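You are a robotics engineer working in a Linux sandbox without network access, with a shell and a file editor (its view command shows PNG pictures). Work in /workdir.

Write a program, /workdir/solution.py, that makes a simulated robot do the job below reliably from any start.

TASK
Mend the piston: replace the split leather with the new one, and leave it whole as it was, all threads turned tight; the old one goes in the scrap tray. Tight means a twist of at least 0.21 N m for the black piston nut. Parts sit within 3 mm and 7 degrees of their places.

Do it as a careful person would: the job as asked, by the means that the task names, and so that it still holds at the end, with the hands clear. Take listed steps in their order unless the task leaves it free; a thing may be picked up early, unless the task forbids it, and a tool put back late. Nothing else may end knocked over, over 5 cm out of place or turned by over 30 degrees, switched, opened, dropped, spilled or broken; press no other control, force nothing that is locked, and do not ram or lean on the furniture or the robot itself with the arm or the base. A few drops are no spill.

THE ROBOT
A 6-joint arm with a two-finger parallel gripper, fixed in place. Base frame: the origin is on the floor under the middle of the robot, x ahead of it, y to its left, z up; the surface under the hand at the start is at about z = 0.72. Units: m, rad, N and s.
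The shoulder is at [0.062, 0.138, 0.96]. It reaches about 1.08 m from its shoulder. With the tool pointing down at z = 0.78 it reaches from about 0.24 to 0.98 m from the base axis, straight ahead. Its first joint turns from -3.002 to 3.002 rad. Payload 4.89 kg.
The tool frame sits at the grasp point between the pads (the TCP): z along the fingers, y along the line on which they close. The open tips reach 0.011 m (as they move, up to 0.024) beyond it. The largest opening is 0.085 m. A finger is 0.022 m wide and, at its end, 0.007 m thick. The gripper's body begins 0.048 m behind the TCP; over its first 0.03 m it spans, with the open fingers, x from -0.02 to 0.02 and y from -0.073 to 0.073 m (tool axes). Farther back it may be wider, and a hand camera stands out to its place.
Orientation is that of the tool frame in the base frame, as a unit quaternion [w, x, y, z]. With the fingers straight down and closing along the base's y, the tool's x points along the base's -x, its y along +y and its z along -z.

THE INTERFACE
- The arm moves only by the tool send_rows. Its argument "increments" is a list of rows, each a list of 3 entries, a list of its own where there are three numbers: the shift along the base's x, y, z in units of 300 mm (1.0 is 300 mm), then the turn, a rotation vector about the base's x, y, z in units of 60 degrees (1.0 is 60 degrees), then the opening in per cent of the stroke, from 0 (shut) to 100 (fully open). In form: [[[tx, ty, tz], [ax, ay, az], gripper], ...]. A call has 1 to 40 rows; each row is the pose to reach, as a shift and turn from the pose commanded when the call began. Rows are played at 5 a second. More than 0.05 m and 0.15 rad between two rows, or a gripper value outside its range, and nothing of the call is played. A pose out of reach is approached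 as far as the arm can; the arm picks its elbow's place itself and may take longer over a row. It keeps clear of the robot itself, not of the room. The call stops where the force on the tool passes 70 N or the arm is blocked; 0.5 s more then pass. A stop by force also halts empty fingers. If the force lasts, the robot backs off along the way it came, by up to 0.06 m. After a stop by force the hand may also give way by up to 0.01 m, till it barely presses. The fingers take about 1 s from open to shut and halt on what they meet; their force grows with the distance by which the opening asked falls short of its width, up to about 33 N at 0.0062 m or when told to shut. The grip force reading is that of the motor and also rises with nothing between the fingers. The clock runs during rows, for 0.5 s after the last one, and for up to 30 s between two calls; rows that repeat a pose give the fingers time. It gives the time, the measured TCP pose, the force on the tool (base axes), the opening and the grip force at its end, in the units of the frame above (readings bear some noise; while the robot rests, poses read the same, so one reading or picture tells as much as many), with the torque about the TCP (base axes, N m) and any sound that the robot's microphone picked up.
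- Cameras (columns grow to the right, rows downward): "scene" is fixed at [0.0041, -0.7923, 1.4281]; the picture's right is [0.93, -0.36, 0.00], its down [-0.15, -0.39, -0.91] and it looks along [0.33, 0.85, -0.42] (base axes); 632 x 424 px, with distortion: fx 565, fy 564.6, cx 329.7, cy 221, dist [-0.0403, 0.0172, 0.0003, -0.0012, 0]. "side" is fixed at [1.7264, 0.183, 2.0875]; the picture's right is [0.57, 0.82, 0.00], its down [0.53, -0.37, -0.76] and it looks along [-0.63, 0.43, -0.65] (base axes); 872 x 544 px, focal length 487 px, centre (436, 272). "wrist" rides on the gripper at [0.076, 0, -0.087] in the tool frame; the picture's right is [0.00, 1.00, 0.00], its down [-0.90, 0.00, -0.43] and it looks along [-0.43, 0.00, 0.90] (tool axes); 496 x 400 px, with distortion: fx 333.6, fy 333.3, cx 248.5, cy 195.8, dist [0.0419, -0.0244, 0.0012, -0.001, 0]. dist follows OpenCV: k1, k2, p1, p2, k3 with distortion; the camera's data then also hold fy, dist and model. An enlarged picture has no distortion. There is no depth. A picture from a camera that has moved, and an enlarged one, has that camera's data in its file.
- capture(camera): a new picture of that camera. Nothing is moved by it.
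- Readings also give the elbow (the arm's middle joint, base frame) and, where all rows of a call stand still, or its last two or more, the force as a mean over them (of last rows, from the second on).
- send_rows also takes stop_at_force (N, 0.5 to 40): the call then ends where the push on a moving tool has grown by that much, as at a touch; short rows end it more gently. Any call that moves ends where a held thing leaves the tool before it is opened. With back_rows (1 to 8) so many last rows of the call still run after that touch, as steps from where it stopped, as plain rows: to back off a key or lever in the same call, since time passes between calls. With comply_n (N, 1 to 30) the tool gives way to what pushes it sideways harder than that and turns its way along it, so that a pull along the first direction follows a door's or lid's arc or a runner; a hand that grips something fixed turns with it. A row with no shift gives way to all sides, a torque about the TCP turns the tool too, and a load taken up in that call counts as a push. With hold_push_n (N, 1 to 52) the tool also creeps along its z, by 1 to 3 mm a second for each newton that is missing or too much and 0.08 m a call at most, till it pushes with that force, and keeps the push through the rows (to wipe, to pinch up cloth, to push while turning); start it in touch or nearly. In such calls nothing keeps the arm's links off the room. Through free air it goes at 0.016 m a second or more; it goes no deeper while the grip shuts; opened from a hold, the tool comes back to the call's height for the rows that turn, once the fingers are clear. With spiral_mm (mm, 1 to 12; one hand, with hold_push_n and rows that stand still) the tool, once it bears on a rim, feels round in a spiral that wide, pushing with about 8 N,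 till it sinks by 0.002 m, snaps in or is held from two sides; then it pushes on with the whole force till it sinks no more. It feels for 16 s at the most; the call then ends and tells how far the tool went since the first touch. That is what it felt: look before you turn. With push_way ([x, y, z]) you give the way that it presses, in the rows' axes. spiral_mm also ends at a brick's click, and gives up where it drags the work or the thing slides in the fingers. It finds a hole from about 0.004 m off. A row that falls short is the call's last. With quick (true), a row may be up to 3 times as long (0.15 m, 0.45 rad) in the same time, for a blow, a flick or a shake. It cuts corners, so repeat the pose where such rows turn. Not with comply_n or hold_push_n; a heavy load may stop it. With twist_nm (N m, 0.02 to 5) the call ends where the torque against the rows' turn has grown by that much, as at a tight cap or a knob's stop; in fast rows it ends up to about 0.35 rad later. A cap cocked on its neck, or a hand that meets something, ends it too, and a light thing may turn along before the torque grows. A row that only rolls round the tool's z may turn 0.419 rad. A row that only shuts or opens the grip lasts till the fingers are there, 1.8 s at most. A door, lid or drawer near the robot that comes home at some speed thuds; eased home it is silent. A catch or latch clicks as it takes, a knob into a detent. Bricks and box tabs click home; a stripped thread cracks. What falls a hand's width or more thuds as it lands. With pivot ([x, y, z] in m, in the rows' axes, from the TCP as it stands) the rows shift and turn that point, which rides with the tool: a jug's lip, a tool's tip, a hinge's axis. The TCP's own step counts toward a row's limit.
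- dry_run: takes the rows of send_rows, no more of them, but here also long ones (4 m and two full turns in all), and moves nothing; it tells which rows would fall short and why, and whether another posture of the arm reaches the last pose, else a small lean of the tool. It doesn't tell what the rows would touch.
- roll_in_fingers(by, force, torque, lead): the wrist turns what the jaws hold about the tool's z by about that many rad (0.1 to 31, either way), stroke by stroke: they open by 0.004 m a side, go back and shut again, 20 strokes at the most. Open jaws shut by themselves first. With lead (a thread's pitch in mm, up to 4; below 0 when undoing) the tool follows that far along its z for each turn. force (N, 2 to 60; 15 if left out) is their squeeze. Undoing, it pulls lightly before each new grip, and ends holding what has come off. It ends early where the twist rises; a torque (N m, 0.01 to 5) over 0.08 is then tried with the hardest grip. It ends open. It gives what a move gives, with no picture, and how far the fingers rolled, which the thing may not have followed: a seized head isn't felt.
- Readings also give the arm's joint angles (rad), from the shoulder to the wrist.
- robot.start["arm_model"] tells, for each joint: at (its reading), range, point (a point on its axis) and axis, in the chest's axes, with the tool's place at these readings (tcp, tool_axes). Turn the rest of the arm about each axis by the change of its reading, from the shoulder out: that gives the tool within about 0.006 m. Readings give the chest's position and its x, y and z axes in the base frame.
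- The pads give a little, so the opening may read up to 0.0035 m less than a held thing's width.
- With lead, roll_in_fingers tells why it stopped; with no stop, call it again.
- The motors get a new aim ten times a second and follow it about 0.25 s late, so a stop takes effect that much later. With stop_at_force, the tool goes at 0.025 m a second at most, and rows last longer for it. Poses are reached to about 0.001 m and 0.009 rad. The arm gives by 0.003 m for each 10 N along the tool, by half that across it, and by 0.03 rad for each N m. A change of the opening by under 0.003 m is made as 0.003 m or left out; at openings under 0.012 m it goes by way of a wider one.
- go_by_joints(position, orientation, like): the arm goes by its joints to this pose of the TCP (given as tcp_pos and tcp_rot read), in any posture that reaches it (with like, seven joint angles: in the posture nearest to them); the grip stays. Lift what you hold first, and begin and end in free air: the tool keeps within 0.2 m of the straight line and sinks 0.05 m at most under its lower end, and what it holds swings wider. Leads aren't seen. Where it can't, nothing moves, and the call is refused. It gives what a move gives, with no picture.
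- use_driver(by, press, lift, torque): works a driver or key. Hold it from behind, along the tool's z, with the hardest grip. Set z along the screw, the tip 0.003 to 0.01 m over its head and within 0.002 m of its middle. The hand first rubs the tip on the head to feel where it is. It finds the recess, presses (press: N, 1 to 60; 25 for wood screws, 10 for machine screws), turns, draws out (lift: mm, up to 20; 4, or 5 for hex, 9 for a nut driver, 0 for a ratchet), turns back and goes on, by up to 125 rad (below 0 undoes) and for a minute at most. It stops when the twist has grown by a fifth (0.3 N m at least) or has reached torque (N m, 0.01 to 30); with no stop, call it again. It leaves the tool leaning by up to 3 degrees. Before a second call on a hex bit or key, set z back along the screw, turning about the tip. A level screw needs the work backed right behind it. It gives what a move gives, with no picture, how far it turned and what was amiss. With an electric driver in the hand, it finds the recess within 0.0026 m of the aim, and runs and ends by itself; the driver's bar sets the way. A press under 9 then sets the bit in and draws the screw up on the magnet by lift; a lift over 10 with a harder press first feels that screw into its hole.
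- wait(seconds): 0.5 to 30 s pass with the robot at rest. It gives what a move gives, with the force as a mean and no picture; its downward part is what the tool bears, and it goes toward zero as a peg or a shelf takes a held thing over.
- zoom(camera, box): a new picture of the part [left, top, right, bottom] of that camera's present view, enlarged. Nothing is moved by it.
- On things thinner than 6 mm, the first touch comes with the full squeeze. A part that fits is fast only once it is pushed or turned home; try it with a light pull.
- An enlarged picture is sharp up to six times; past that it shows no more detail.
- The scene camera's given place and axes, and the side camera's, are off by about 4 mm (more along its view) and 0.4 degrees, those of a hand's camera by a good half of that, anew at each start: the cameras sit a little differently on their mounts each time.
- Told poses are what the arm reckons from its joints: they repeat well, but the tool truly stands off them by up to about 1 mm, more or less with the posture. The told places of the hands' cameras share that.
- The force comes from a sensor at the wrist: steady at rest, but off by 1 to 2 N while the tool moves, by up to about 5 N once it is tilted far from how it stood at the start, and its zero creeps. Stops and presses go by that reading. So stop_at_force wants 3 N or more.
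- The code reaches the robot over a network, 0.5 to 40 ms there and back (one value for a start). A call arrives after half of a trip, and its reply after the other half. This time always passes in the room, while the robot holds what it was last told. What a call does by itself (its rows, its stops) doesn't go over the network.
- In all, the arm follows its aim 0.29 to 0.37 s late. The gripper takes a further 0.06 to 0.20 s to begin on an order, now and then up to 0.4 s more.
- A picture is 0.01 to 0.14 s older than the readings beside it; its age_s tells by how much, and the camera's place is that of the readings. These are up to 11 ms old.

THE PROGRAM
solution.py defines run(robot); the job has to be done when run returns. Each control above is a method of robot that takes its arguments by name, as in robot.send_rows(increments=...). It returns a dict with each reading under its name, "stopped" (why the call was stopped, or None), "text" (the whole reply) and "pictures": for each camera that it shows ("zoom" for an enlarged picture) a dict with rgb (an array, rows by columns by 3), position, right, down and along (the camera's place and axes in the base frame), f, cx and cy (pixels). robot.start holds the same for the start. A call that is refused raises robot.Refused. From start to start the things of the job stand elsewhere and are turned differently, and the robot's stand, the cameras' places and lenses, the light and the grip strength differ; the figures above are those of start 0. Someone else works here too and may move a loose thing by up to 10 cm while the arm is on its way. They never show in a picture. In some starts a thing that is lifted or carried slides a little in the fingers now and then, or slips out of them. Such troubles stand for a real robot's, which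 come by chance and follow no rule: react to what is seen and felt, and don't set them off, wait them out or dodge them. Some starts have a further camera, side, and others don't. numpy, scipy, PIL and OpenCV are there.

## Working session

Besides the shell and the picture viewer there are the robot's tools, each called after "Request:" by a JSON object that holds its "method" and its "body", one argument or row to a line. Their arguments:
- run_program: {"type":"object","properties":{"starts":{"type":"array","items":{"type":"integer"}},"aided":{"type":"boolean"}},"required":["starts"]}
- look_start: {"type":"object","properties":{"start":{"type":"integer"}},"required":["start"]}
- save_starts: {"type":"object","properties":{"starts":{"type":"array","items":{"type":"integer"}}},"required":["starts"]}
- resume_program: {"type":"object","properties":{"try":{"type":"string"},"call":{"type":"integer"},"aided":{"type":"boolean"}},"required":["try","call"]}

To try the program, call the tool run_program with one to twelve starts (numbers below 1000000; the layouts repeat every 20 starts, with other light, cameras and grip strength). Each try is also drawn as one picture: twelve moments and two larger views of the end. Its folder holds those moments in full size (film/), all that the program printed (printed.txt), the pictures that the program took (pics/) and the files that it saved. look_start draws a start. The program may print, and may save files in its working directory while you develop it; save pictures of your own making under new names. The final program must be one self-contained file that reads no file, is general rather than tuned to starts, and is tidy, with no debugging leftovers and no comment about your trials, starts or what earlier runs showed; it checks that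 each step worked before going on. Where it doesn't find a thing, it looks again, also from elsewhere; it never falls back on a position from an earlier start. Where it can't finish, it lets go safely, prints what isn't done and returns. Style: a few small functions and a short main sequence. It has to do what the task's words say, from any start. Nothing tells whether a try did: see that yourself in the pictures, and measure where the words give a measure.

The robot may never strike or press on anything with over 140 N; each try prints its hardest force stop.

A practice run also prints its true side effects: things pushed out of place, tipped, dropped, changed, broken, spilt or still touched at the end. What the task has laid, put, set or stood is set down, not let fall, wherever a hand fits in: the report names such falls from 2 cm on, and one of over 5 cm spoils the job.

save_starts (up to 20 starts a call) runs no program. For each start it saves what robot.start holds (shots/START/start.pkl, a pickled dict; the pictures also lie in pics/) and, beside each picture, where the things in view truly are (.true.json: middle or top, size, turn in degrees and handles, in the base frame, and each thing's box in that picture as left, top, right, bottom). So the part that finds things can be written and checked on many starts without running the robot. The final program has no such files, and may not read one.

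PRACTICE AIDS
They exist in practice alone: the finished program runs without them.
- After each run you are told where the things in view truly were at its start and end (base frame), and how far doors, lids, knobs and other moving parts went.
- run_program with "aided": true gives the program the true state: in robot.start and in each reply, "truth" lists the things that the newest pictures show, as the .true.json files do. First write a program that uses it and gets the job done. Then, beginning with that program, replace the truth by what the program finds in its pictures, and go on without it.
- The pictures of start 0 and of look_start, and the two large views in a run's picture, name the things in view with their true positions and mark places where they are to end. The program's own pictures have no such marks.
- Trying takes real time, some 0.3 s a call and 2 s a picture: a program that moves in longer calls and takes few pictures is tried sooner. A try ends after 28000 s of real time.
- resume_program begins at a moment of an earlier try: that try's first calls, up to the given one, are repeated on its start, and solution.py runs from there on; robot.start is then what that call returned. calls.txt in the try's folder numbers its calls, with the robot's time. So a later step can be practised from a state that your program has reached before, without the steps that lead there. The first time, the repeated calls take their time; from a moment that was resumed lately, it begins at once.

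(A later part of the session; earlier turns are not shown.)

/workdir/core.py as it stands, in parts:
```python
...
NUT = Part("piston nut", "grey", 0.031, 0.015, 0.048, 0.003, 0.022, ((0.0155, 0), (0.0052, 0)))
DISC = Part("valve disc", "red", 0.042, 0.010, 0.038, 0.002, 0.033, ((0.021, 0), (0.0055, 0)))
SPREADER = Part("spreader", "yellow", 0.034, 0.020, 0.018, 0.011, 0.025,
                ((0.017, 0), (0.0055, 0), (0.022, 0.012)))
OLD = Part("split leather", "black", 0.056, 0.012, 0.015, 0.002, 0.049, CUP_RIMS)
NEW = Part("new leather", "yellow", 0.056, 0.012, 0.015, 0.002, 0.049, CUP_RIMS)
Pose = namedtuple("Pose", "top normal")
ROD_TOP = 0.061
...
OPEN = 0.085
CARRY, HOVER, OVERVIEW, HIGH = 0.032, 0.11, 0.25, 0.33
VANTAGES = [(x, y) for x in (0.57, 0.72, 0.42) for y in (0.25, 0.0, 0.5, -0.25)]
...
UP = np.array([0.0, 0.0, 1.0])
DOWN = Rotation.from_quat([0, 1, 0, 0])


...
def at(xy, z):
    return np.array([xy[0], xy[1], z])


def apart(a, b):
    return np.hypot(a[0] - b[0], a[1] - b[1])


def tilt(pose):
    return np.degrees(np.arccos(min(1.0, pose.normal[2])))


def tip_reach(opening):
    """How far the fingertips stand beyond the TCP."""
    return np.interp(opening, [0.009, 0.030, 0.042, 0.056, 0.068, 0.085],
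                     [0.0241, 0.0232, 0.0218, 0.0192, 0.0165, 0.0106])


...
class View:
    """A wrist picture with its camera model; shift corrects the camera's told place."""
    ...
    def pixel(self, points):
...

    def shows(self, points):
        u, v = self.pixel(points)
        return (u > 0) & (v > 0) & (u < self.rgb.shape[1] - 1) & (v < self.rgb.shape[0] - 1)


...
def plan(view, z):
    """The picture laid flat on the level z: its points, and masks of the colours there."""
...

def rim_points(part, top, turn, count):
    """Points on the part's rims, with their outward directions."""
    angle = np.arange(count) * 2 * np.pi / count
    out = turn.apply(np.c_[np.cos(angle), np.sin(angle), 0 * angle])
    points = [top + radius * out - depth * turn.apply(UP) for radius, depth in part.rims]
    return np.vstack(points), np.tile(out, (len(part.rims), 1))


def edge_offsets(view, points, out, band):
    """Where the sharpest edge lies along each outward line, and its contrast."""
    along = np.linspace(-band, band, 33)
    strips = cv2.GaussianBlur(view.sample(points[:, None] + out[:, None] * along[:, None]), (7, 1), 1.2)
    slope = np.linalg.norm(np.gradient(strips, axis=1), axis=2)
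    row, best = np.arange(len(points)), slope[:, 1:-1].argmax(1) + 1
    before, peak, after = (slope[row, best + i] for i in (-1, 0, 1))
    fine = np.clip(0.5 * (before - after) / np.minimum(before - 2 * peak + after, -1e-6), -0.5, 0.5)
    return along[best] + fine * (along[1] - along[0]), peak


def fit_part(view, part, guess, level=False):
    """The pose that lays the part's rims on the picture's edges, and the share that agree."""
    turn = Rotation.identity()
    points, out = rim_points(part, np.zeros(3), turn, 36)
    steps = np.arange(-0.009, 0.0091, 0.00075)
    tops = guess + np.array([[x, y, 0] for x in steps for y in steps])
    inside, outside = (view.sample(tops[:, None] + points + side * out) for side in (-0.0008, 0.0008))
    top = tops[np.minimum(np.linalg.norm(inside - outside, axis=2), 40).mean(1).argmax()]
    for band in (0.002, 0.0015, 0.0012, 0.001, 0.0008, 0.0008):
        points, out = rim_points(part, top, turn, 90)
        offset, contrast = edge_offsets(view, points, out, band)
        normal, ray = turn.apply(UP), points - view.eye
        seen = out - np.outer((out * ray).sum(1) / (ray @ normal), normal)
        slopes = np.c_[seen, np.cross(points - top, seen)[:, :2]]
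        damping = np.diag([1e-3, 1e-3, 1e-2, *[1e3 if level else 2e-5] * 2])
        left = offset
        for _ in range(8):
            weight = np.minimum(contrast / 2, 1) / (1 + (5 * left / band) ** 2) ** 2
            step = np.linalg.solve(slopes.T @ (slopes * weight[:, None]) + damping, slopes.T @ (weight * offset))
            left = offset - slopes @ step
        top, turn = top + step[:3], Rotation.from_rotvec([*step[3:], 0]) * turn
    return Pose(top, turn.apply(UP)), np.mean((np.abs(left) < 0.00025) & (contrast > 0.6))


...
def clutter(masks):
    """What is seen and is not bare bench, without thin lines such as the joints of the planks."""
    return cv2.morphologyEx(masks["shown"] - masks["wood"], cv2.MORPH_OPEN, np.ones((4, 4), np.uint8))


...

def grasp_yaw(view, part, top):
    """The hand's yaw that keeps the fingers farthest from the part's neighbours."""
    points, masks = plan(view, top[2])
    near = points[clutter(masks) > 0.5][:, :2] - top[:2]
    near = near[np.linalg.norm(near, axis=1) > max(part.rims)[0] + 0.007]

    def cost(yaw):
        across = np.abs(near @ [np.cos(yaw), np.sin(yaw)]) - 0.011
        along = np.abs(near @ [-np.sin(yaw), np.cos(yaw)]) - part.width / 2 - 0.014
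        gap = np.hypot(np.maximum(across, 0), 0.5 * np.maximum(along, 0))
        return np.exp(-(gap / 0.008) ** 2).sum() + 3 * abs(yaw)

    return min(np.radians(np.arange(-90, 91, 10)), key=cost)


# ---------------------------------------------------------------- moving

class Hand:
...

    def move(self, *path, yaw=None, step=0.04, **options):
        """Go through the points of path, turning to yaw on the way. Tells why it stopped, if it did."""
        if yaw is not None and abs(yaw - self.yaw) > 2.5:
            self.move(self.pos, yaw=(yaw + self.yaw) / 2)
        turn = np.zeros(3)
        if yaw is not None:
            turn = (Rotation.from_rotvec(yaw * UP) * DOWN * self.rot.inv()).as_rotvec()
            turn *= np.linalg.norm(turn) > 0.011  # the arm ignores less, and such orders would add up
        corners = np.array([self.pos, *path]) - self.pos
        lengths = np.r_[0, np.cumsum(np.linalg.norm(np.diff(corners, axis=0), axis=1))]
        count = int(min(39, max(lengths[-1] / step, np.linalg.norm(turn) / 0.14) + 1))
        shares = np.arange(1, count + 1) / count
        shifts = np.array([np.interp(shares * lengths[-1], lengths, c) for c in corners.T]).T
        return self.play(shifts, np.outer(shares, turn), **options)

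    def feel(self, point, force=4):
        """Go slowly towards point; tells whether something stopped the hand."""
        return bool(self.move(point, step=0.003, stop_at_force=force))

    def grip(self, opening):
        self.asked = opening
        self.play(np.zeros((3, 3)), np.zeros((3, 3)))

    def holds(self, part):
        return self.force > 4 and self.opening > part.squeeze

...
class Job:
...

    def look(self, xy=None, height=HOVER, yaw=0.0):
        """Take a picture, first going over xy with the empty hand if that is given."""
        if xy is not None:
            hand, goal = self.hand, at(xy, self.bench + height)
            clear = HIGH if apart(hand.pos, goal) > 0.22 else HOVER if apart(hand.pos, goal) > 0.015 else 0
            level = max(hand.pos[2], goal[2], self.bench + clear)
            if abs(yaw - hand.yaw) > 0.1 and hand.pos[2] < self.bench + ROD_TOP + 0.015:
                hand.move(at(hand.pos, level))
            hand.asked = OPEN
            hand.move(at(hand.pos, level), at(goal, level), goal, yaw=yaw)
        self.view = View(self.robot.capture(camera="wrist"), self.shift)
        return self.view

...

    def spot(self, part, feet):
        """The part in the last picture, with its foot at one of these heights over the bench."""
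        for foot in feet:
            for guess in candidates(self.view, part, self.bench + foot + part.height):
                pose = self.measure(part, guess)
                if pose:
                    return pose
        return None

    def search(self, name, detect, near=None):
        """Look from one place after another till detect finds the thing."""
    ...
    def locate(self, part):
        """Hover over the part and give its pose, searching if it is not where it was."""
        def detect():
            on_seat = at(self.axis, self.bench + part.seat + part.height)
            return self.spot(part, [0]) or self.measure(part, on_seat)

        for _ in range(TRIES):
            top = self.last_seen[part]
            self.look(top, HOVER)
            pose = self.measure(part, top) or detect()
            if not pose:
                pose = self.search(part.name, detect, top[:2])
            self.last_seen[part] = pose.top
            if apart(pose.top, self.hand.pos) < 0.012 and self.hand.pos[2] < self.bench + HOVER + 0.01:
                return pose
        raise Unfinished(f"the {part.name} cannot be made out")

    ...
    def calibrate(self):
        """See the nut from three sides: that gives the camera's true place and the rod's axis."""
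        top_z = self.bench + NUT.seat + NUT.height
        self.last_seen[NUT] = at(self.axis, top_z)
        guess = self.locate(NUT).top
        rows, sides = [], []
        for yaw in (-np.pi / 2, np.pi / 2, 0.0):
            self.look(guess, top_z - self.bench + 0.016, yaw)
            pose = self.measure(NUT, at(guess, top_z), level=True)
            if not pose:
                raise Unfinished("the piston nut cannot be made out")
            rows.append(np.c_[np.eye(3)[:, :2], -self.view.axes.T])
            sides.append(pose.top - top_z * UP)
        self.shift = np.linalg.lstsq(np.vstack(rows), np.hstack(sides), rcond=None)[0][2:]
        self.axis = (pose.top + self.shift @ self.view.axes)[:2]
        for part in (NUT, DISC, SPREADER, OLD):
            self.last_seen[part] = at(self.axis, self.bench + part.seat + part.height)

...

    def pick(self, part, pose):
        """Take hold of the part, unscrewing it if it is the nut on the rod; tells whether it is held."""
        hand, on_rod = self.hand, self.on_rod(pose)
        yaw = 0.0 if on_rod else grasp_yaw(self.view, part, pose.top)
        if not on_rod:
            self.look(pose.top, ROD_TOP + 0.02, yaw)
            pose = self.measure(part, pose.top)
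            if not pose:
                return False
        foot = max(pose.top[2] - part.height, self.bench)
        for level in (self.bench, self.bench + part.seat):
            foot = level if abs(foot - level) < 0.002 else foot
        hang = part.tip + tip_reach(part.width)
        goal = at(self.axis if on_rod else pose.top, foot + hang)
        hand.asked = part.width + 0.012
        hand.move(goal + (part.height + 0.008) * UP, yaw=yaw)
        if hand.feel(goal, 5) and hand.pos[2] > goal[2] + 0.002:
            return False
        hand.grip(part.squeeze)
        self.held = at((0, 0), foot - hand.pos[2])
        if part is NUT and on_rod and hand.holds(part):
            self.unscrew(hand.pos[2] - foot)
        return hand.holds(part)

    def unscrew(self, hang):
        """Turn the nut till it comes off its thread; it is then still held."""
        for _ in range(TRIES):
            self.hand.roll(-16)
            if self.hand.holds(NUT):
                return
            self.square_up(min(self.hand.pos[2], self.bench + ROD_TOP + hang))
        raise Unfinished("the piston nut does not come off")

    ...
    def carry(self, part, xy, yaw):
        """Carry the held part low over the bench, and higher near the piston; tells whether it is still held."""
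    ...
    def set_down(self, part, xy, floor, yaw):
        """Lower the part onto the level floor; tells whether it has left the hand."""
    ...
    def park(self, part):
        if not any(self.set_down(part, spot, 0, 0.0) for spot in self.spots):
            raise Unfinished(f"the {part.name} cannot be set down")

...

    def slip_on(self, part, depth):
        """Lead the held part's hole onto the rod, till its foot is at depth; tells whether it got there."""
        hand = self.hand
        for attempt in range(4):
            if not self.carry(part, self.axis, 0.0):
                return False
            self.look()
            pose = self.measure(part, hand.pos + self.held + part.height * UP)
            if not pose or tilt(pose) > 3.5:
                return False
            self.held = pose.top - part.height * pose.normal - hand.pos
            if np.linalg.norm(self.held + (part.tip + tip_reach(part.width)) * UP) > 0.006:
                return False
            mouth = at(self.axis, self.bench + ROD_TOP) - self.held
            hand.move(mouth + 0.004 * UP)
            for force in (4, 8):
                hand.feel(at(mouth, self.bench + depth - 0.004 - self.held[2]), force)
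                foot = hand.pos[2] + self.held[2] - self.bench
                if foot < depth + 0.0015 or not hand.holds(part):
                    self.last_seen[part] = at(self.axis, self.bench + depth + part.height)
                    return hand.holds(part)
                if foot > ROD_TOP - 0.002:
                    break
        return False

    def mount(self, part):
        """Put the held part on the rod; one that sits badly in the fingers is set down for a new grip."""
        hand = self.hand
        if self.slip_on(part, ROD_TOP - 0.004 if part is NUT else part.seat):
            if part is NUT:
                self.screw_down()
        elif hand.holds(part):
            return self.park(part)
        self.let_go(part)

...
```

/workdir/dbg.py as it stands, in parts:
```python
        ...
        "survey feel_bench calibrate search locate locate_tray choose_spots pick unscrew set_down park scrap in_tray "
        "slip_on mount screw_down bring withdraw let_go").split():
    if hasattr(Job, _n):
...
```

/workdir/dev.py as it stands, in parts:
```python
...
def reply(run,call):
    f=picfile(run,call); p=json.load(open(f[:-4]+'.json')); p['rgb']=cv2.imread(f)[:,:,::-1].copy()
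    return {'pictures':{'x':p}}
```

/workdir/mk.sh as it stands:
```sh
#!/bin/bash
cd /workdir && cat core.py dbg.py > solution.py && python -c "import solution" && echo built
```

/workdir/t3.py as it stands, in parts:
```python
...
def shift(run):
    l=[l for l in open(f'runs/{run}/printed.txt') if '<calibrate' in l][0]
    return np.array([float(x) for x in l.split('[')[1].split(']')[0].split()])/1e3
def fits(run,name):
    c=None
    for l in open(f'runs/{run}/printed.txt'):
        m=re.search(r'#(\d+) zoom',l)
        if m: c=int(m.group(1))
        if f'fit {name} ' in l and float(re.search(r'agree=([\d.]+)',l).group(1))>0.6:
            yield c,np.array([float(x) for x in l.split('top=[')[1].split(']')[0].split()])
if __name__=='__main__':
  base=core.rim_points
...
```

View /tmp/m.png

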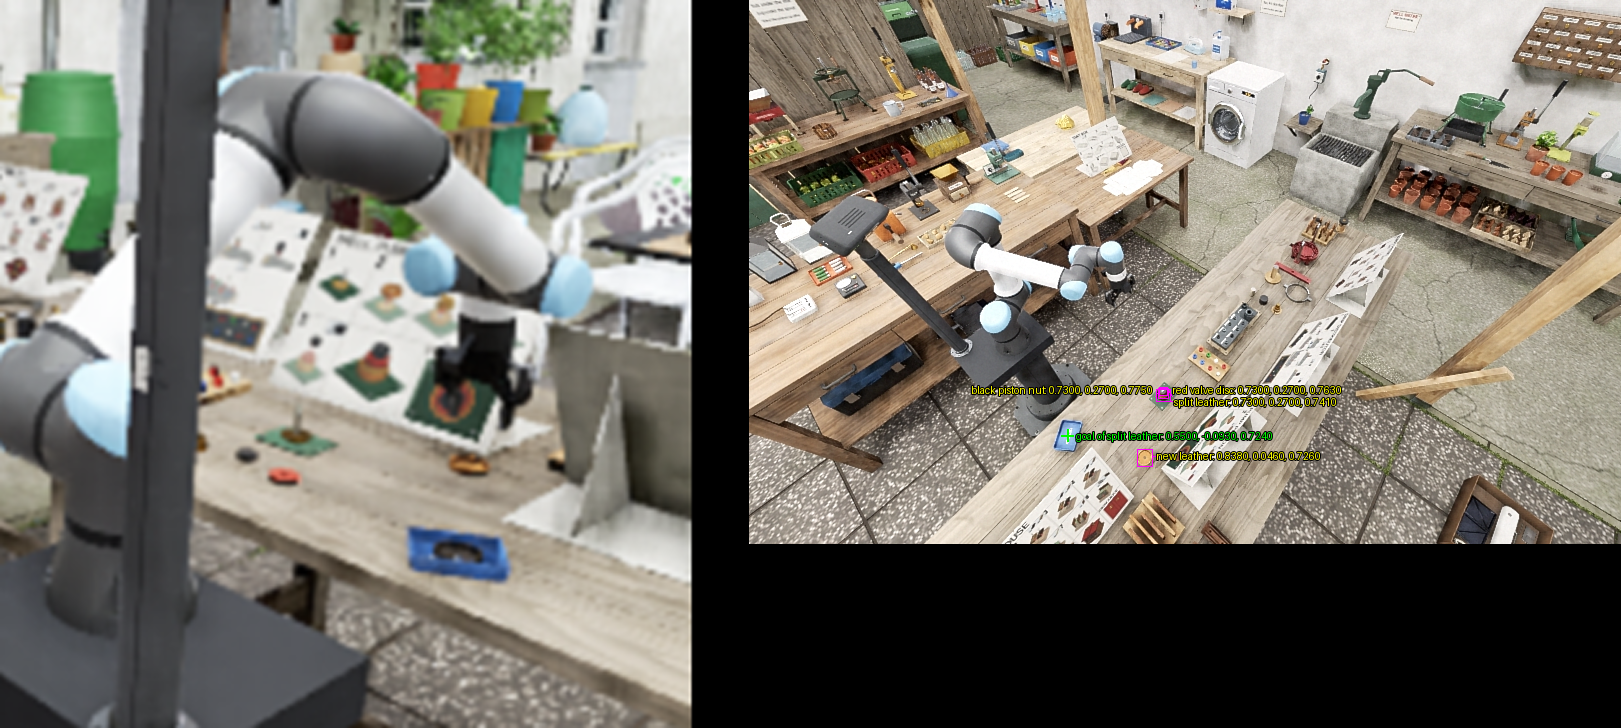

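```bash
cd /workdir && python - <<'EOF'
s=open('core.py').read()
old=s[s.index('def rim_points'):s.index('def edge_offsets')]
new='''def rim_points(part, top, turn, count, squash):
    """Points on the part's rims, shortened along the vector squash, with their outward directions."""
    angle = np.arange(count) * 2 * np.pi / count
    out = np.c_[np.cos(angle), np.sin(angle), 0 * angle]
    ring, out = turn.apply(out - np.outer(out @ squash, squash)), turn.apply(out)
    points = [top + radius * ring - depth * turn.apply(UP) for radius, depth in part.rims]
    return np.vstack(points), np.tile(out, (len(part.rims), 1))


'''
s=s.replace(old,new)
s=s.replace('def fit_part(view, part, guess, level=False):','def fit_part(view, part, guess, squashed=0.0):')
s=s.replace('''    turn = Rotation.identity()
    points, out = rim_points(part, np.zeros(3), turn, 36)''','''    turn, squash = Rotation.identity(), np.sqrt(squashed) * view.axes[0]
    points, out = rim_points(part, np.zeros(3), turn, 36, squash)''')
s=s.replace('rim_points(part, top, turn, 90)','rim_points(part, top, turn, 90, squash)')
s=s.replace('*[1e3 if level else 2e-5] * 2])','2e-5, 2e-5])')
s=s.replace('''    return Pose(top, turn.apply(UP)), np.mean((np.abs(left) < 0.00025) & (contrast > 0.6))''','''    agree = (np.abs(left) < 0.00025) & (contrast > 0.6)
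    return Pose(top, turn.apply(UP)), np.average(agree, weights=np.repeat([r for r, _ in part.rims], 90))''')
open('core.py','w').write(s)
EOF
cat > t4.py <<'EOF'
import sys
from dev import *; import core; from core import *
from t3 import shift
np.set_printoptions(precision=1,suppress=True,linewidth=220)
P={p.name:p for p in (NUT,DISC,SPREADER,OLD,NEW)}
vec=lambda l,k:np.array([float(x) for x in l.split(k+'=[')[1].split(']')[0].split()])
def allfits(run):
    c=None; sh=np.zeros(3); inhand=False
    for l in open(f'runs/{run}/printed.txt'):
        m=re.search(r'#(\d+) zoom',l)
        if m: c=int(m.group(1))
        m=re.search(r'gf=([\d.]+)',l)
        if m: inhand=float(m.group(1))>4
        if '<calibrate' in l: sh=shift(run)
        m=re.search(r'fit (.*) guess',l)
        if m and 'err' in l:
            part=P[m.group(1)]
            yield c,part,vec(l,'guess'),vec(l,'top')-vec(l,'err(mm)')/1e3,sh,inhand
if __name__=='__main__':
  R={}
  for run in sys.argv[1:]:
    for c,part,g,true,sh,inhand in allfits(run):
        v=View(reply(run,c),sh)
        p,q=fit_part(v,part,g,0.055*(inhand and part.width>0.05))
        ok=np.linalg.norm(p.top-true)<0.008
        R.setdefault((part.name,ok,inhand),[]).append((round(q,2),run[9:],c,round((p.top[2]-g[2])*1e3),round(tilt(p)),round(v.eye[2]-0.72,2)))
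  for k,r in sorted(R.items()):
    r=[(float(a[0]),)+a[1:5]+(float(a[5]),) for a in sorted(r,reverse=not k[1])]; print(k,len(r),*r[:7])
EOF
python t4.py 010_start0 010_start8 010_start10 010_start18
```

```text
('new leather', np.False_, False) 1 (0.32, '0', 6, 3, 2, 0.42)
('new leather', np.True_, False) 43 (0.72, '0', 7, -4, 0, 0.42) (0.97, '18', 135, 0, 0, 0.17) (0.98, '0', 197, 0, 0, 0.2) (0.98, '18', 115, 0, 0, 0.17) (0.98, '18', 122, 0, 0, 0.2) (0.98, '18', 125, 0, 0, 0.17) (0.98, '8', 160, 0, 0, 0.17)
('new leather', np.True_, True) 16 (0.86, '8', 201, 1, 0, 0.18) (0.87, '0', 122, 1, 0, 0.18) (0.87, '8', 150, 0, 0, 0.18) (0.88, '8', 133, 0, 0, 0.18) (0.88, '8', 218, 0, 0, 0.18) (0.89, '8', 167, 1, 0, 0.17) (0.9, '0', 139, -1, 1, 0.18)
('piston nut', np.True_, False) 28 (0.73, '8', 3, 2, 0, 0.42) (0.76, '0', 19, -2, 3, 0.2) (0.77, '0', 34, 3, 3, 0.2) (0.78, '0', 26, -4, 0, 0.17) (0.78, '8', 25, 3, 1, 0.17) (0.79, '8', 18, 4, 3, 0.2) (0.79, '8', 33, 3, 3, 0.19)
('split leather', np.False_, False) 98 (0.44, '10', 256, -5, 11, 0.2) (0.43, '10', 290, -5, 12, 0.2) (0.43, '10', 243, -3, 8, 0.2) (0.43, '10', 155, -5, 11, 0.2) (0.42, '10', 152, -5, 10, 0.2) (0.38, '10', 240, -1, 8, 0.2) (0.38, '10', 196, -4, 7, 0.2)
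('split leather', np.True_, False) 27 (0.56, '10', 193, 1, 0, 0.2) (0.57, '10', 287, 1, 1, 0.2) (0.59, '10', 217, -1, 0, 0.42) (0.6, '10', 311, -1, 0, 0.42) (0.61, '10', 169, -1, 0, 0.42) (0.61, '10', 176, -2, 0, 0.42) (0.61, '10', 203, -1, 0, 0.42)
('spreader', np.False_, False) 51 (0.59, '10', 100, 4, 0, 0.42) (0.59, '10', 88, 2, 0, 0.42) (0.4, '10', 143, 4, 2, 0.2) (0.4, '10', 113, -5, 1, 0.42) (0.39, '8', 83, -2, 6, 0.19) (0.39, '10', 123, -15, 0, 0.42) (0.39, '10', 81, -15, 1, 0.42)
('spreader', np.True_, False) 11 (0.37, '10', 67, -3, 4, 0.2) (0.39, '10', 66, 0, 2, 0.2) (0.53, '10', 74, 4, 0, 0.42) (0.55, '10', 94, 5, 0, 0.42) (0.82, '0', 74, 1, 0, 0.2) (0.82, '18', 74, 0, 1, 0.2) (0.83, '8', 85, 0, 0, 0.19)
('valve disc', np.False_, False) 2 (0.42, '10', 61, 5, 6, 0.2) (0.38, '10', 58, 2, 1, 0.2)
('valve disc', np.True_, False) 7 (0.76, '10', 57, 0, 0, 0.2) (0.77, '18', 58, 0, 0, 0.2) (0.78, '0', 58, 0, 1, 0.2) (0.79, '8', 57, 0, 0, 0.19) (1.0, '0', 69, 0, 0, 0.2) (1.0, '18', 69, 1, 0, 0.2) (1.0, '8', 68, 0, 0, 0.19)
```

```bash
cd /workdir && python - <<'EOF'
s=open('core.py').read()
def rep(a,b):
    global s
    assert s.count(a)==1,(s.count(a),a)
    s=s.replace(a,b)
def between(a,b,new):
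    global s
    i=s.index(a); j=s.index(b,i); s=s[:i]+new+s[j:]
rep('CARRY, HOVER, OVERVIEW, HIGH = 0.032, 0.11, 0.25, 0.33','CARRY, CLOSE, HOVER, OVERVIEW, HIGH = 0.032, 0.08, 0.11, 0.25, 0.33\nLEAN = np.radians(18)\nSQUASH = 0.055')
rep('''def tip_reach(opening):''','''def attitude(yaw, lean):
    """The tool pointing down, turned by yaw and leaning back about the line on which it closes."""
    return Rotation.from_euler("yz", [-lean, yaw]) * Rotation.from_quat([0, 1, 0, 0])


def tip_reach(opening):''')
rep('DOWN = Rotation.from_quat([0, 1, 0, 0])\n','')
rep('''    def shows(self, points):''','''    def settle(self, pose, z, slack):
        """The pose, slid along its line of sight to the height z if it is within slack of that."""
        if abs(pose.top[2] - z) > slack or tilt(pose) > 4.5:
            return pose
        return Pose(self.eye + (pose.top - self.eye) * (z - self.eye[2]) / (pose.top[2] - self.eye[2]), UP)

    def shows(self, points):''')
between('def grasp_yaw','# ---------------------------------------------------------------- moving','''def grasp_yaw(view, part, top, yaws):
    """The one of these yaws that keeps the fingers farthest from the part's neighbours; the first is liked best."""
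    points, masks = plan(view, top[2])
    near = points[clutter(masks) > 0.5][:, :2] - top[:2]
    near = near[np.linalg.norm(near, axis=1) > max(part.rims)[0] + 0.007]

    def cost(yaw):
        across = np.abs(near @ [np.cos(yaw), np.sin(yaw)]) - 0.011
        along = np.abs(near @ [-np.sin(yaw), np.cos(yaw)]) - part.width / 2 - 0.014
        gap = np.hypot(np.maximum(across, 0), 0.5 * np.maximum(along, 0))
        return np.exp(-(gap / 0.008) ** 2).sum() + 3 * abs(yaw - yaws[0])

    return min(yaws, key=cost)


''')
rep('def move(self, *path, yaw=None, step=0.04, **options):','def move(self, *path, yaw=None, lean=0.0, step=0.04, **options):')
rep('turn = (Rotation.from_rotvec(yaw * UP) * DOWN * self.rot.inv()).as_rotvec()','turn = (attitude(yaw, lean) * self.rot.inv()).as_rotvec()')
rep('''    def holds(self, part):''','''    def leans(self):
        return self.rot.apply(UP)[2] > -np.cos(LEAN / 2)

    def holds(self, part):''')
between('    def look(self','    def spot(self','''    def look(self, xy=None, height=HOVER, yaw=0.0, lean=0.0):
        """Take a picture, first going over xy with the empty hand if that is given."""
        if xy is not None:
            hand, goal = self.hand, at(xy, self.bench + height)
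            clear = HIGH if apart(hand.pos, goal) > 0.22 else HOVER if apart(hand.pos, goal) > 0.015 else 0
            level = max(hand.pos[2], goal[2], self.bench + clear)
            hand.asked = OPEN
            hand.move(at(hand.pos, level), at(goal, level), goal, yaw=yaw, lean=lean)
        self.view = View(self.robot.capture(camera="wrist"), self.shift)
        return self.view

    def measure(self, part, guess, squashed=0.0):
        """The part's pose from an enlarged picture around the guess of its top, or None."""
        view = self.view
        if not view.shows(guess):
            return None
        half = view.pic["f"] * (max(part.rims)[0] + 0.010) / ((guess - view.eye) @ view.axes[2])
        box = np.tile(view.pixel(guess), 2) + [-half, -half, half, half]
        box = np.clip(box, 0, np.tile(view.rgb.shape[1::-1], 2))
        close = View(self.robot.zoom(camera="wrist", box=[int(b) for b in box]), self.shift)
        pose, agree = fit_part(close, part, guess, squashed)
        if agree > 0.6 and abs(pose.top[2] - guess[2]) < 0.025 and tilt(pose) < 25:
            return view.settle(pose, self.bench + part.height, 0.0055)
        return None

''')
rep('''            self.look(top, HOVER)
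            pose = self.measure(part, top) or detect()
            if not pose:
                pose = self.search(part.name, detect, top[:2])
            self.last_seen[part] = pose.top
            if apart(pose.top, self.hand.pos) < 0.012 and self.hand.pos[2] < self.bench + HOVER + 0.01:
                return pose
''','''            self.look(top, CLOSE if apart(top, self.axis) < 0.005 else HOVER)
            pose = self.measure(part, top) or detect()
            self.last_seen[part] = (pose or self.search(part.name, detect, top[:2])).top
            if pose and apart(pose.top, top) < 0.012:
                return pose
''')
rep('''            self.look(guess, top_z - self.bench + 0.016, yaw)
            pose = self.measure(NUT, at(guess, top_z), level=True)
''','''            self.look(guess, CLOSE, yaw)
            pose = self.measure(NUT, at(guess, top_z))
''')
between('    def pick(self','    def unscrew','''    def line_up(self, part, pose):
        """Turn the hand for a loose part and see it again from close by.

        Far out on the right the hand leans back, to keep the forearm's end off the leaflet there.
        """
        ahead, left = pose.top[:2] - self.axis
        lean = LEAN if ahead > 0.04 and left < -0.14 else 0.0
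        yaws = [-30, *range(-60, 1, 10)] if lean else [0, *range(-90, 91, 10)]
        yaw = grasp_yaw(self.view, part, pose.top, np.radians(yaws))
        if abs(yaw) > 0.1:
            self.hand.move(self.hand.pos, yaw=yaw, lean=lean)
        self.look(pose.top, CLOSE, yaw, lean)
        return self.measure(part, pose.top)

    def pick(self, part, pose):
        """Take hold of the part, unscrewing it if it is the nut on the rod; tells whether it is held."""
        hand, on_rod = self.hand, self.on_rod(pose)
        if on_rod:
            pose = self.view.settle(pose, self.bench + part.seat + part.height, 0.002)
        else:
            pose = self.line_up(part, pose)
        if not pose:
            return False
        foot = at(self.axis if on_rod else pose.top, pose.top[2] - part.height)
        goal = foot + (part.tip + 0.003 * hand.leans()) * UP - tip_reach(part.width) * hand.rot.apply(UP)
        hand.asked = part.width + 0.012
        hand.move(goal + (part.height + 0.008) * UP)
        if hand.feel(goal, 5):
            if hand.pos[2] > goal[2] + 0.005:
                return False
            hand.move(hand.pos + 0.002 * UP)
        hand.grip(part.squeeze)
        self.held = at((0, 0), foot[2] - hand.pos[2])
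        if part is NUT and on_rod and hand.holds(part):
            self.unscrew(hand.pos[2] - foot[2])
        return hand.holds(part)

''')
rep('self.set_down(part, spot, 0, 0.0) for','self.set_down(part, spot, 0, None) for')
between('    def slip_on','    def mount','''    def check_hold(self, part):
        """See how the part sits in the fingers; tells whether it sits well enough for the rod."""
        hand = self.hand
        guess = hand.pos + self.held + part.height * UP
        self.look()
        pose = self.measure(part, guess, SQUASH if part is NEW else 0.0)
        if not pose or tilt(pose) > 3.5:
            return False
        pose = self.view.settle(pose, guess[2], 0.0015)
        self.held = pose.top - part.height * pose.normal - hand.pos
        return np.linalg.norm(self.held[:2]) < (0.002 if part is NUT else 0.006)

    def slip_on(self, part, depth):
        """Lead the held part's hole onto the rod, till its foot is at depth; tells whether it got there."""
        hand = self.hand
        for aside in (0, 0.001, -0.001, 0.002, -0.002):
            if hand.leans() or not (self.carry(part, self.axis, 0.0) and self.check_hold(part)):
                return False
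            mouth = at(self.axis + [aside, 0], self.bench + ROD_TOP) - self.held
            hand.move(mouth + 0.004 * UP)
            for force in (4, 8):
                hand.feel(at(mouth, self.bench + depth - 0.004 - self.held[2]), force)
                foot = hand.pos[2] + self.held[2] - self.bench
                if foot < depth + 0.0015 or not hand.holds(part):
                    self.last_seen[part] = at(self.axis, self.bench + depth + part.height)
                    return hand.holds(part)
                if foot > ROD_TOP - 0.002:
                    break
        return False

''')
open('core.py','w').write(s)
s=open('dbg.py').read()
s=s.replace('slip_on mount','slip_on check_hold line_up mount')
open('dbg.py','w').write(s)
EOF
./mk.sh
```

```text
built
```

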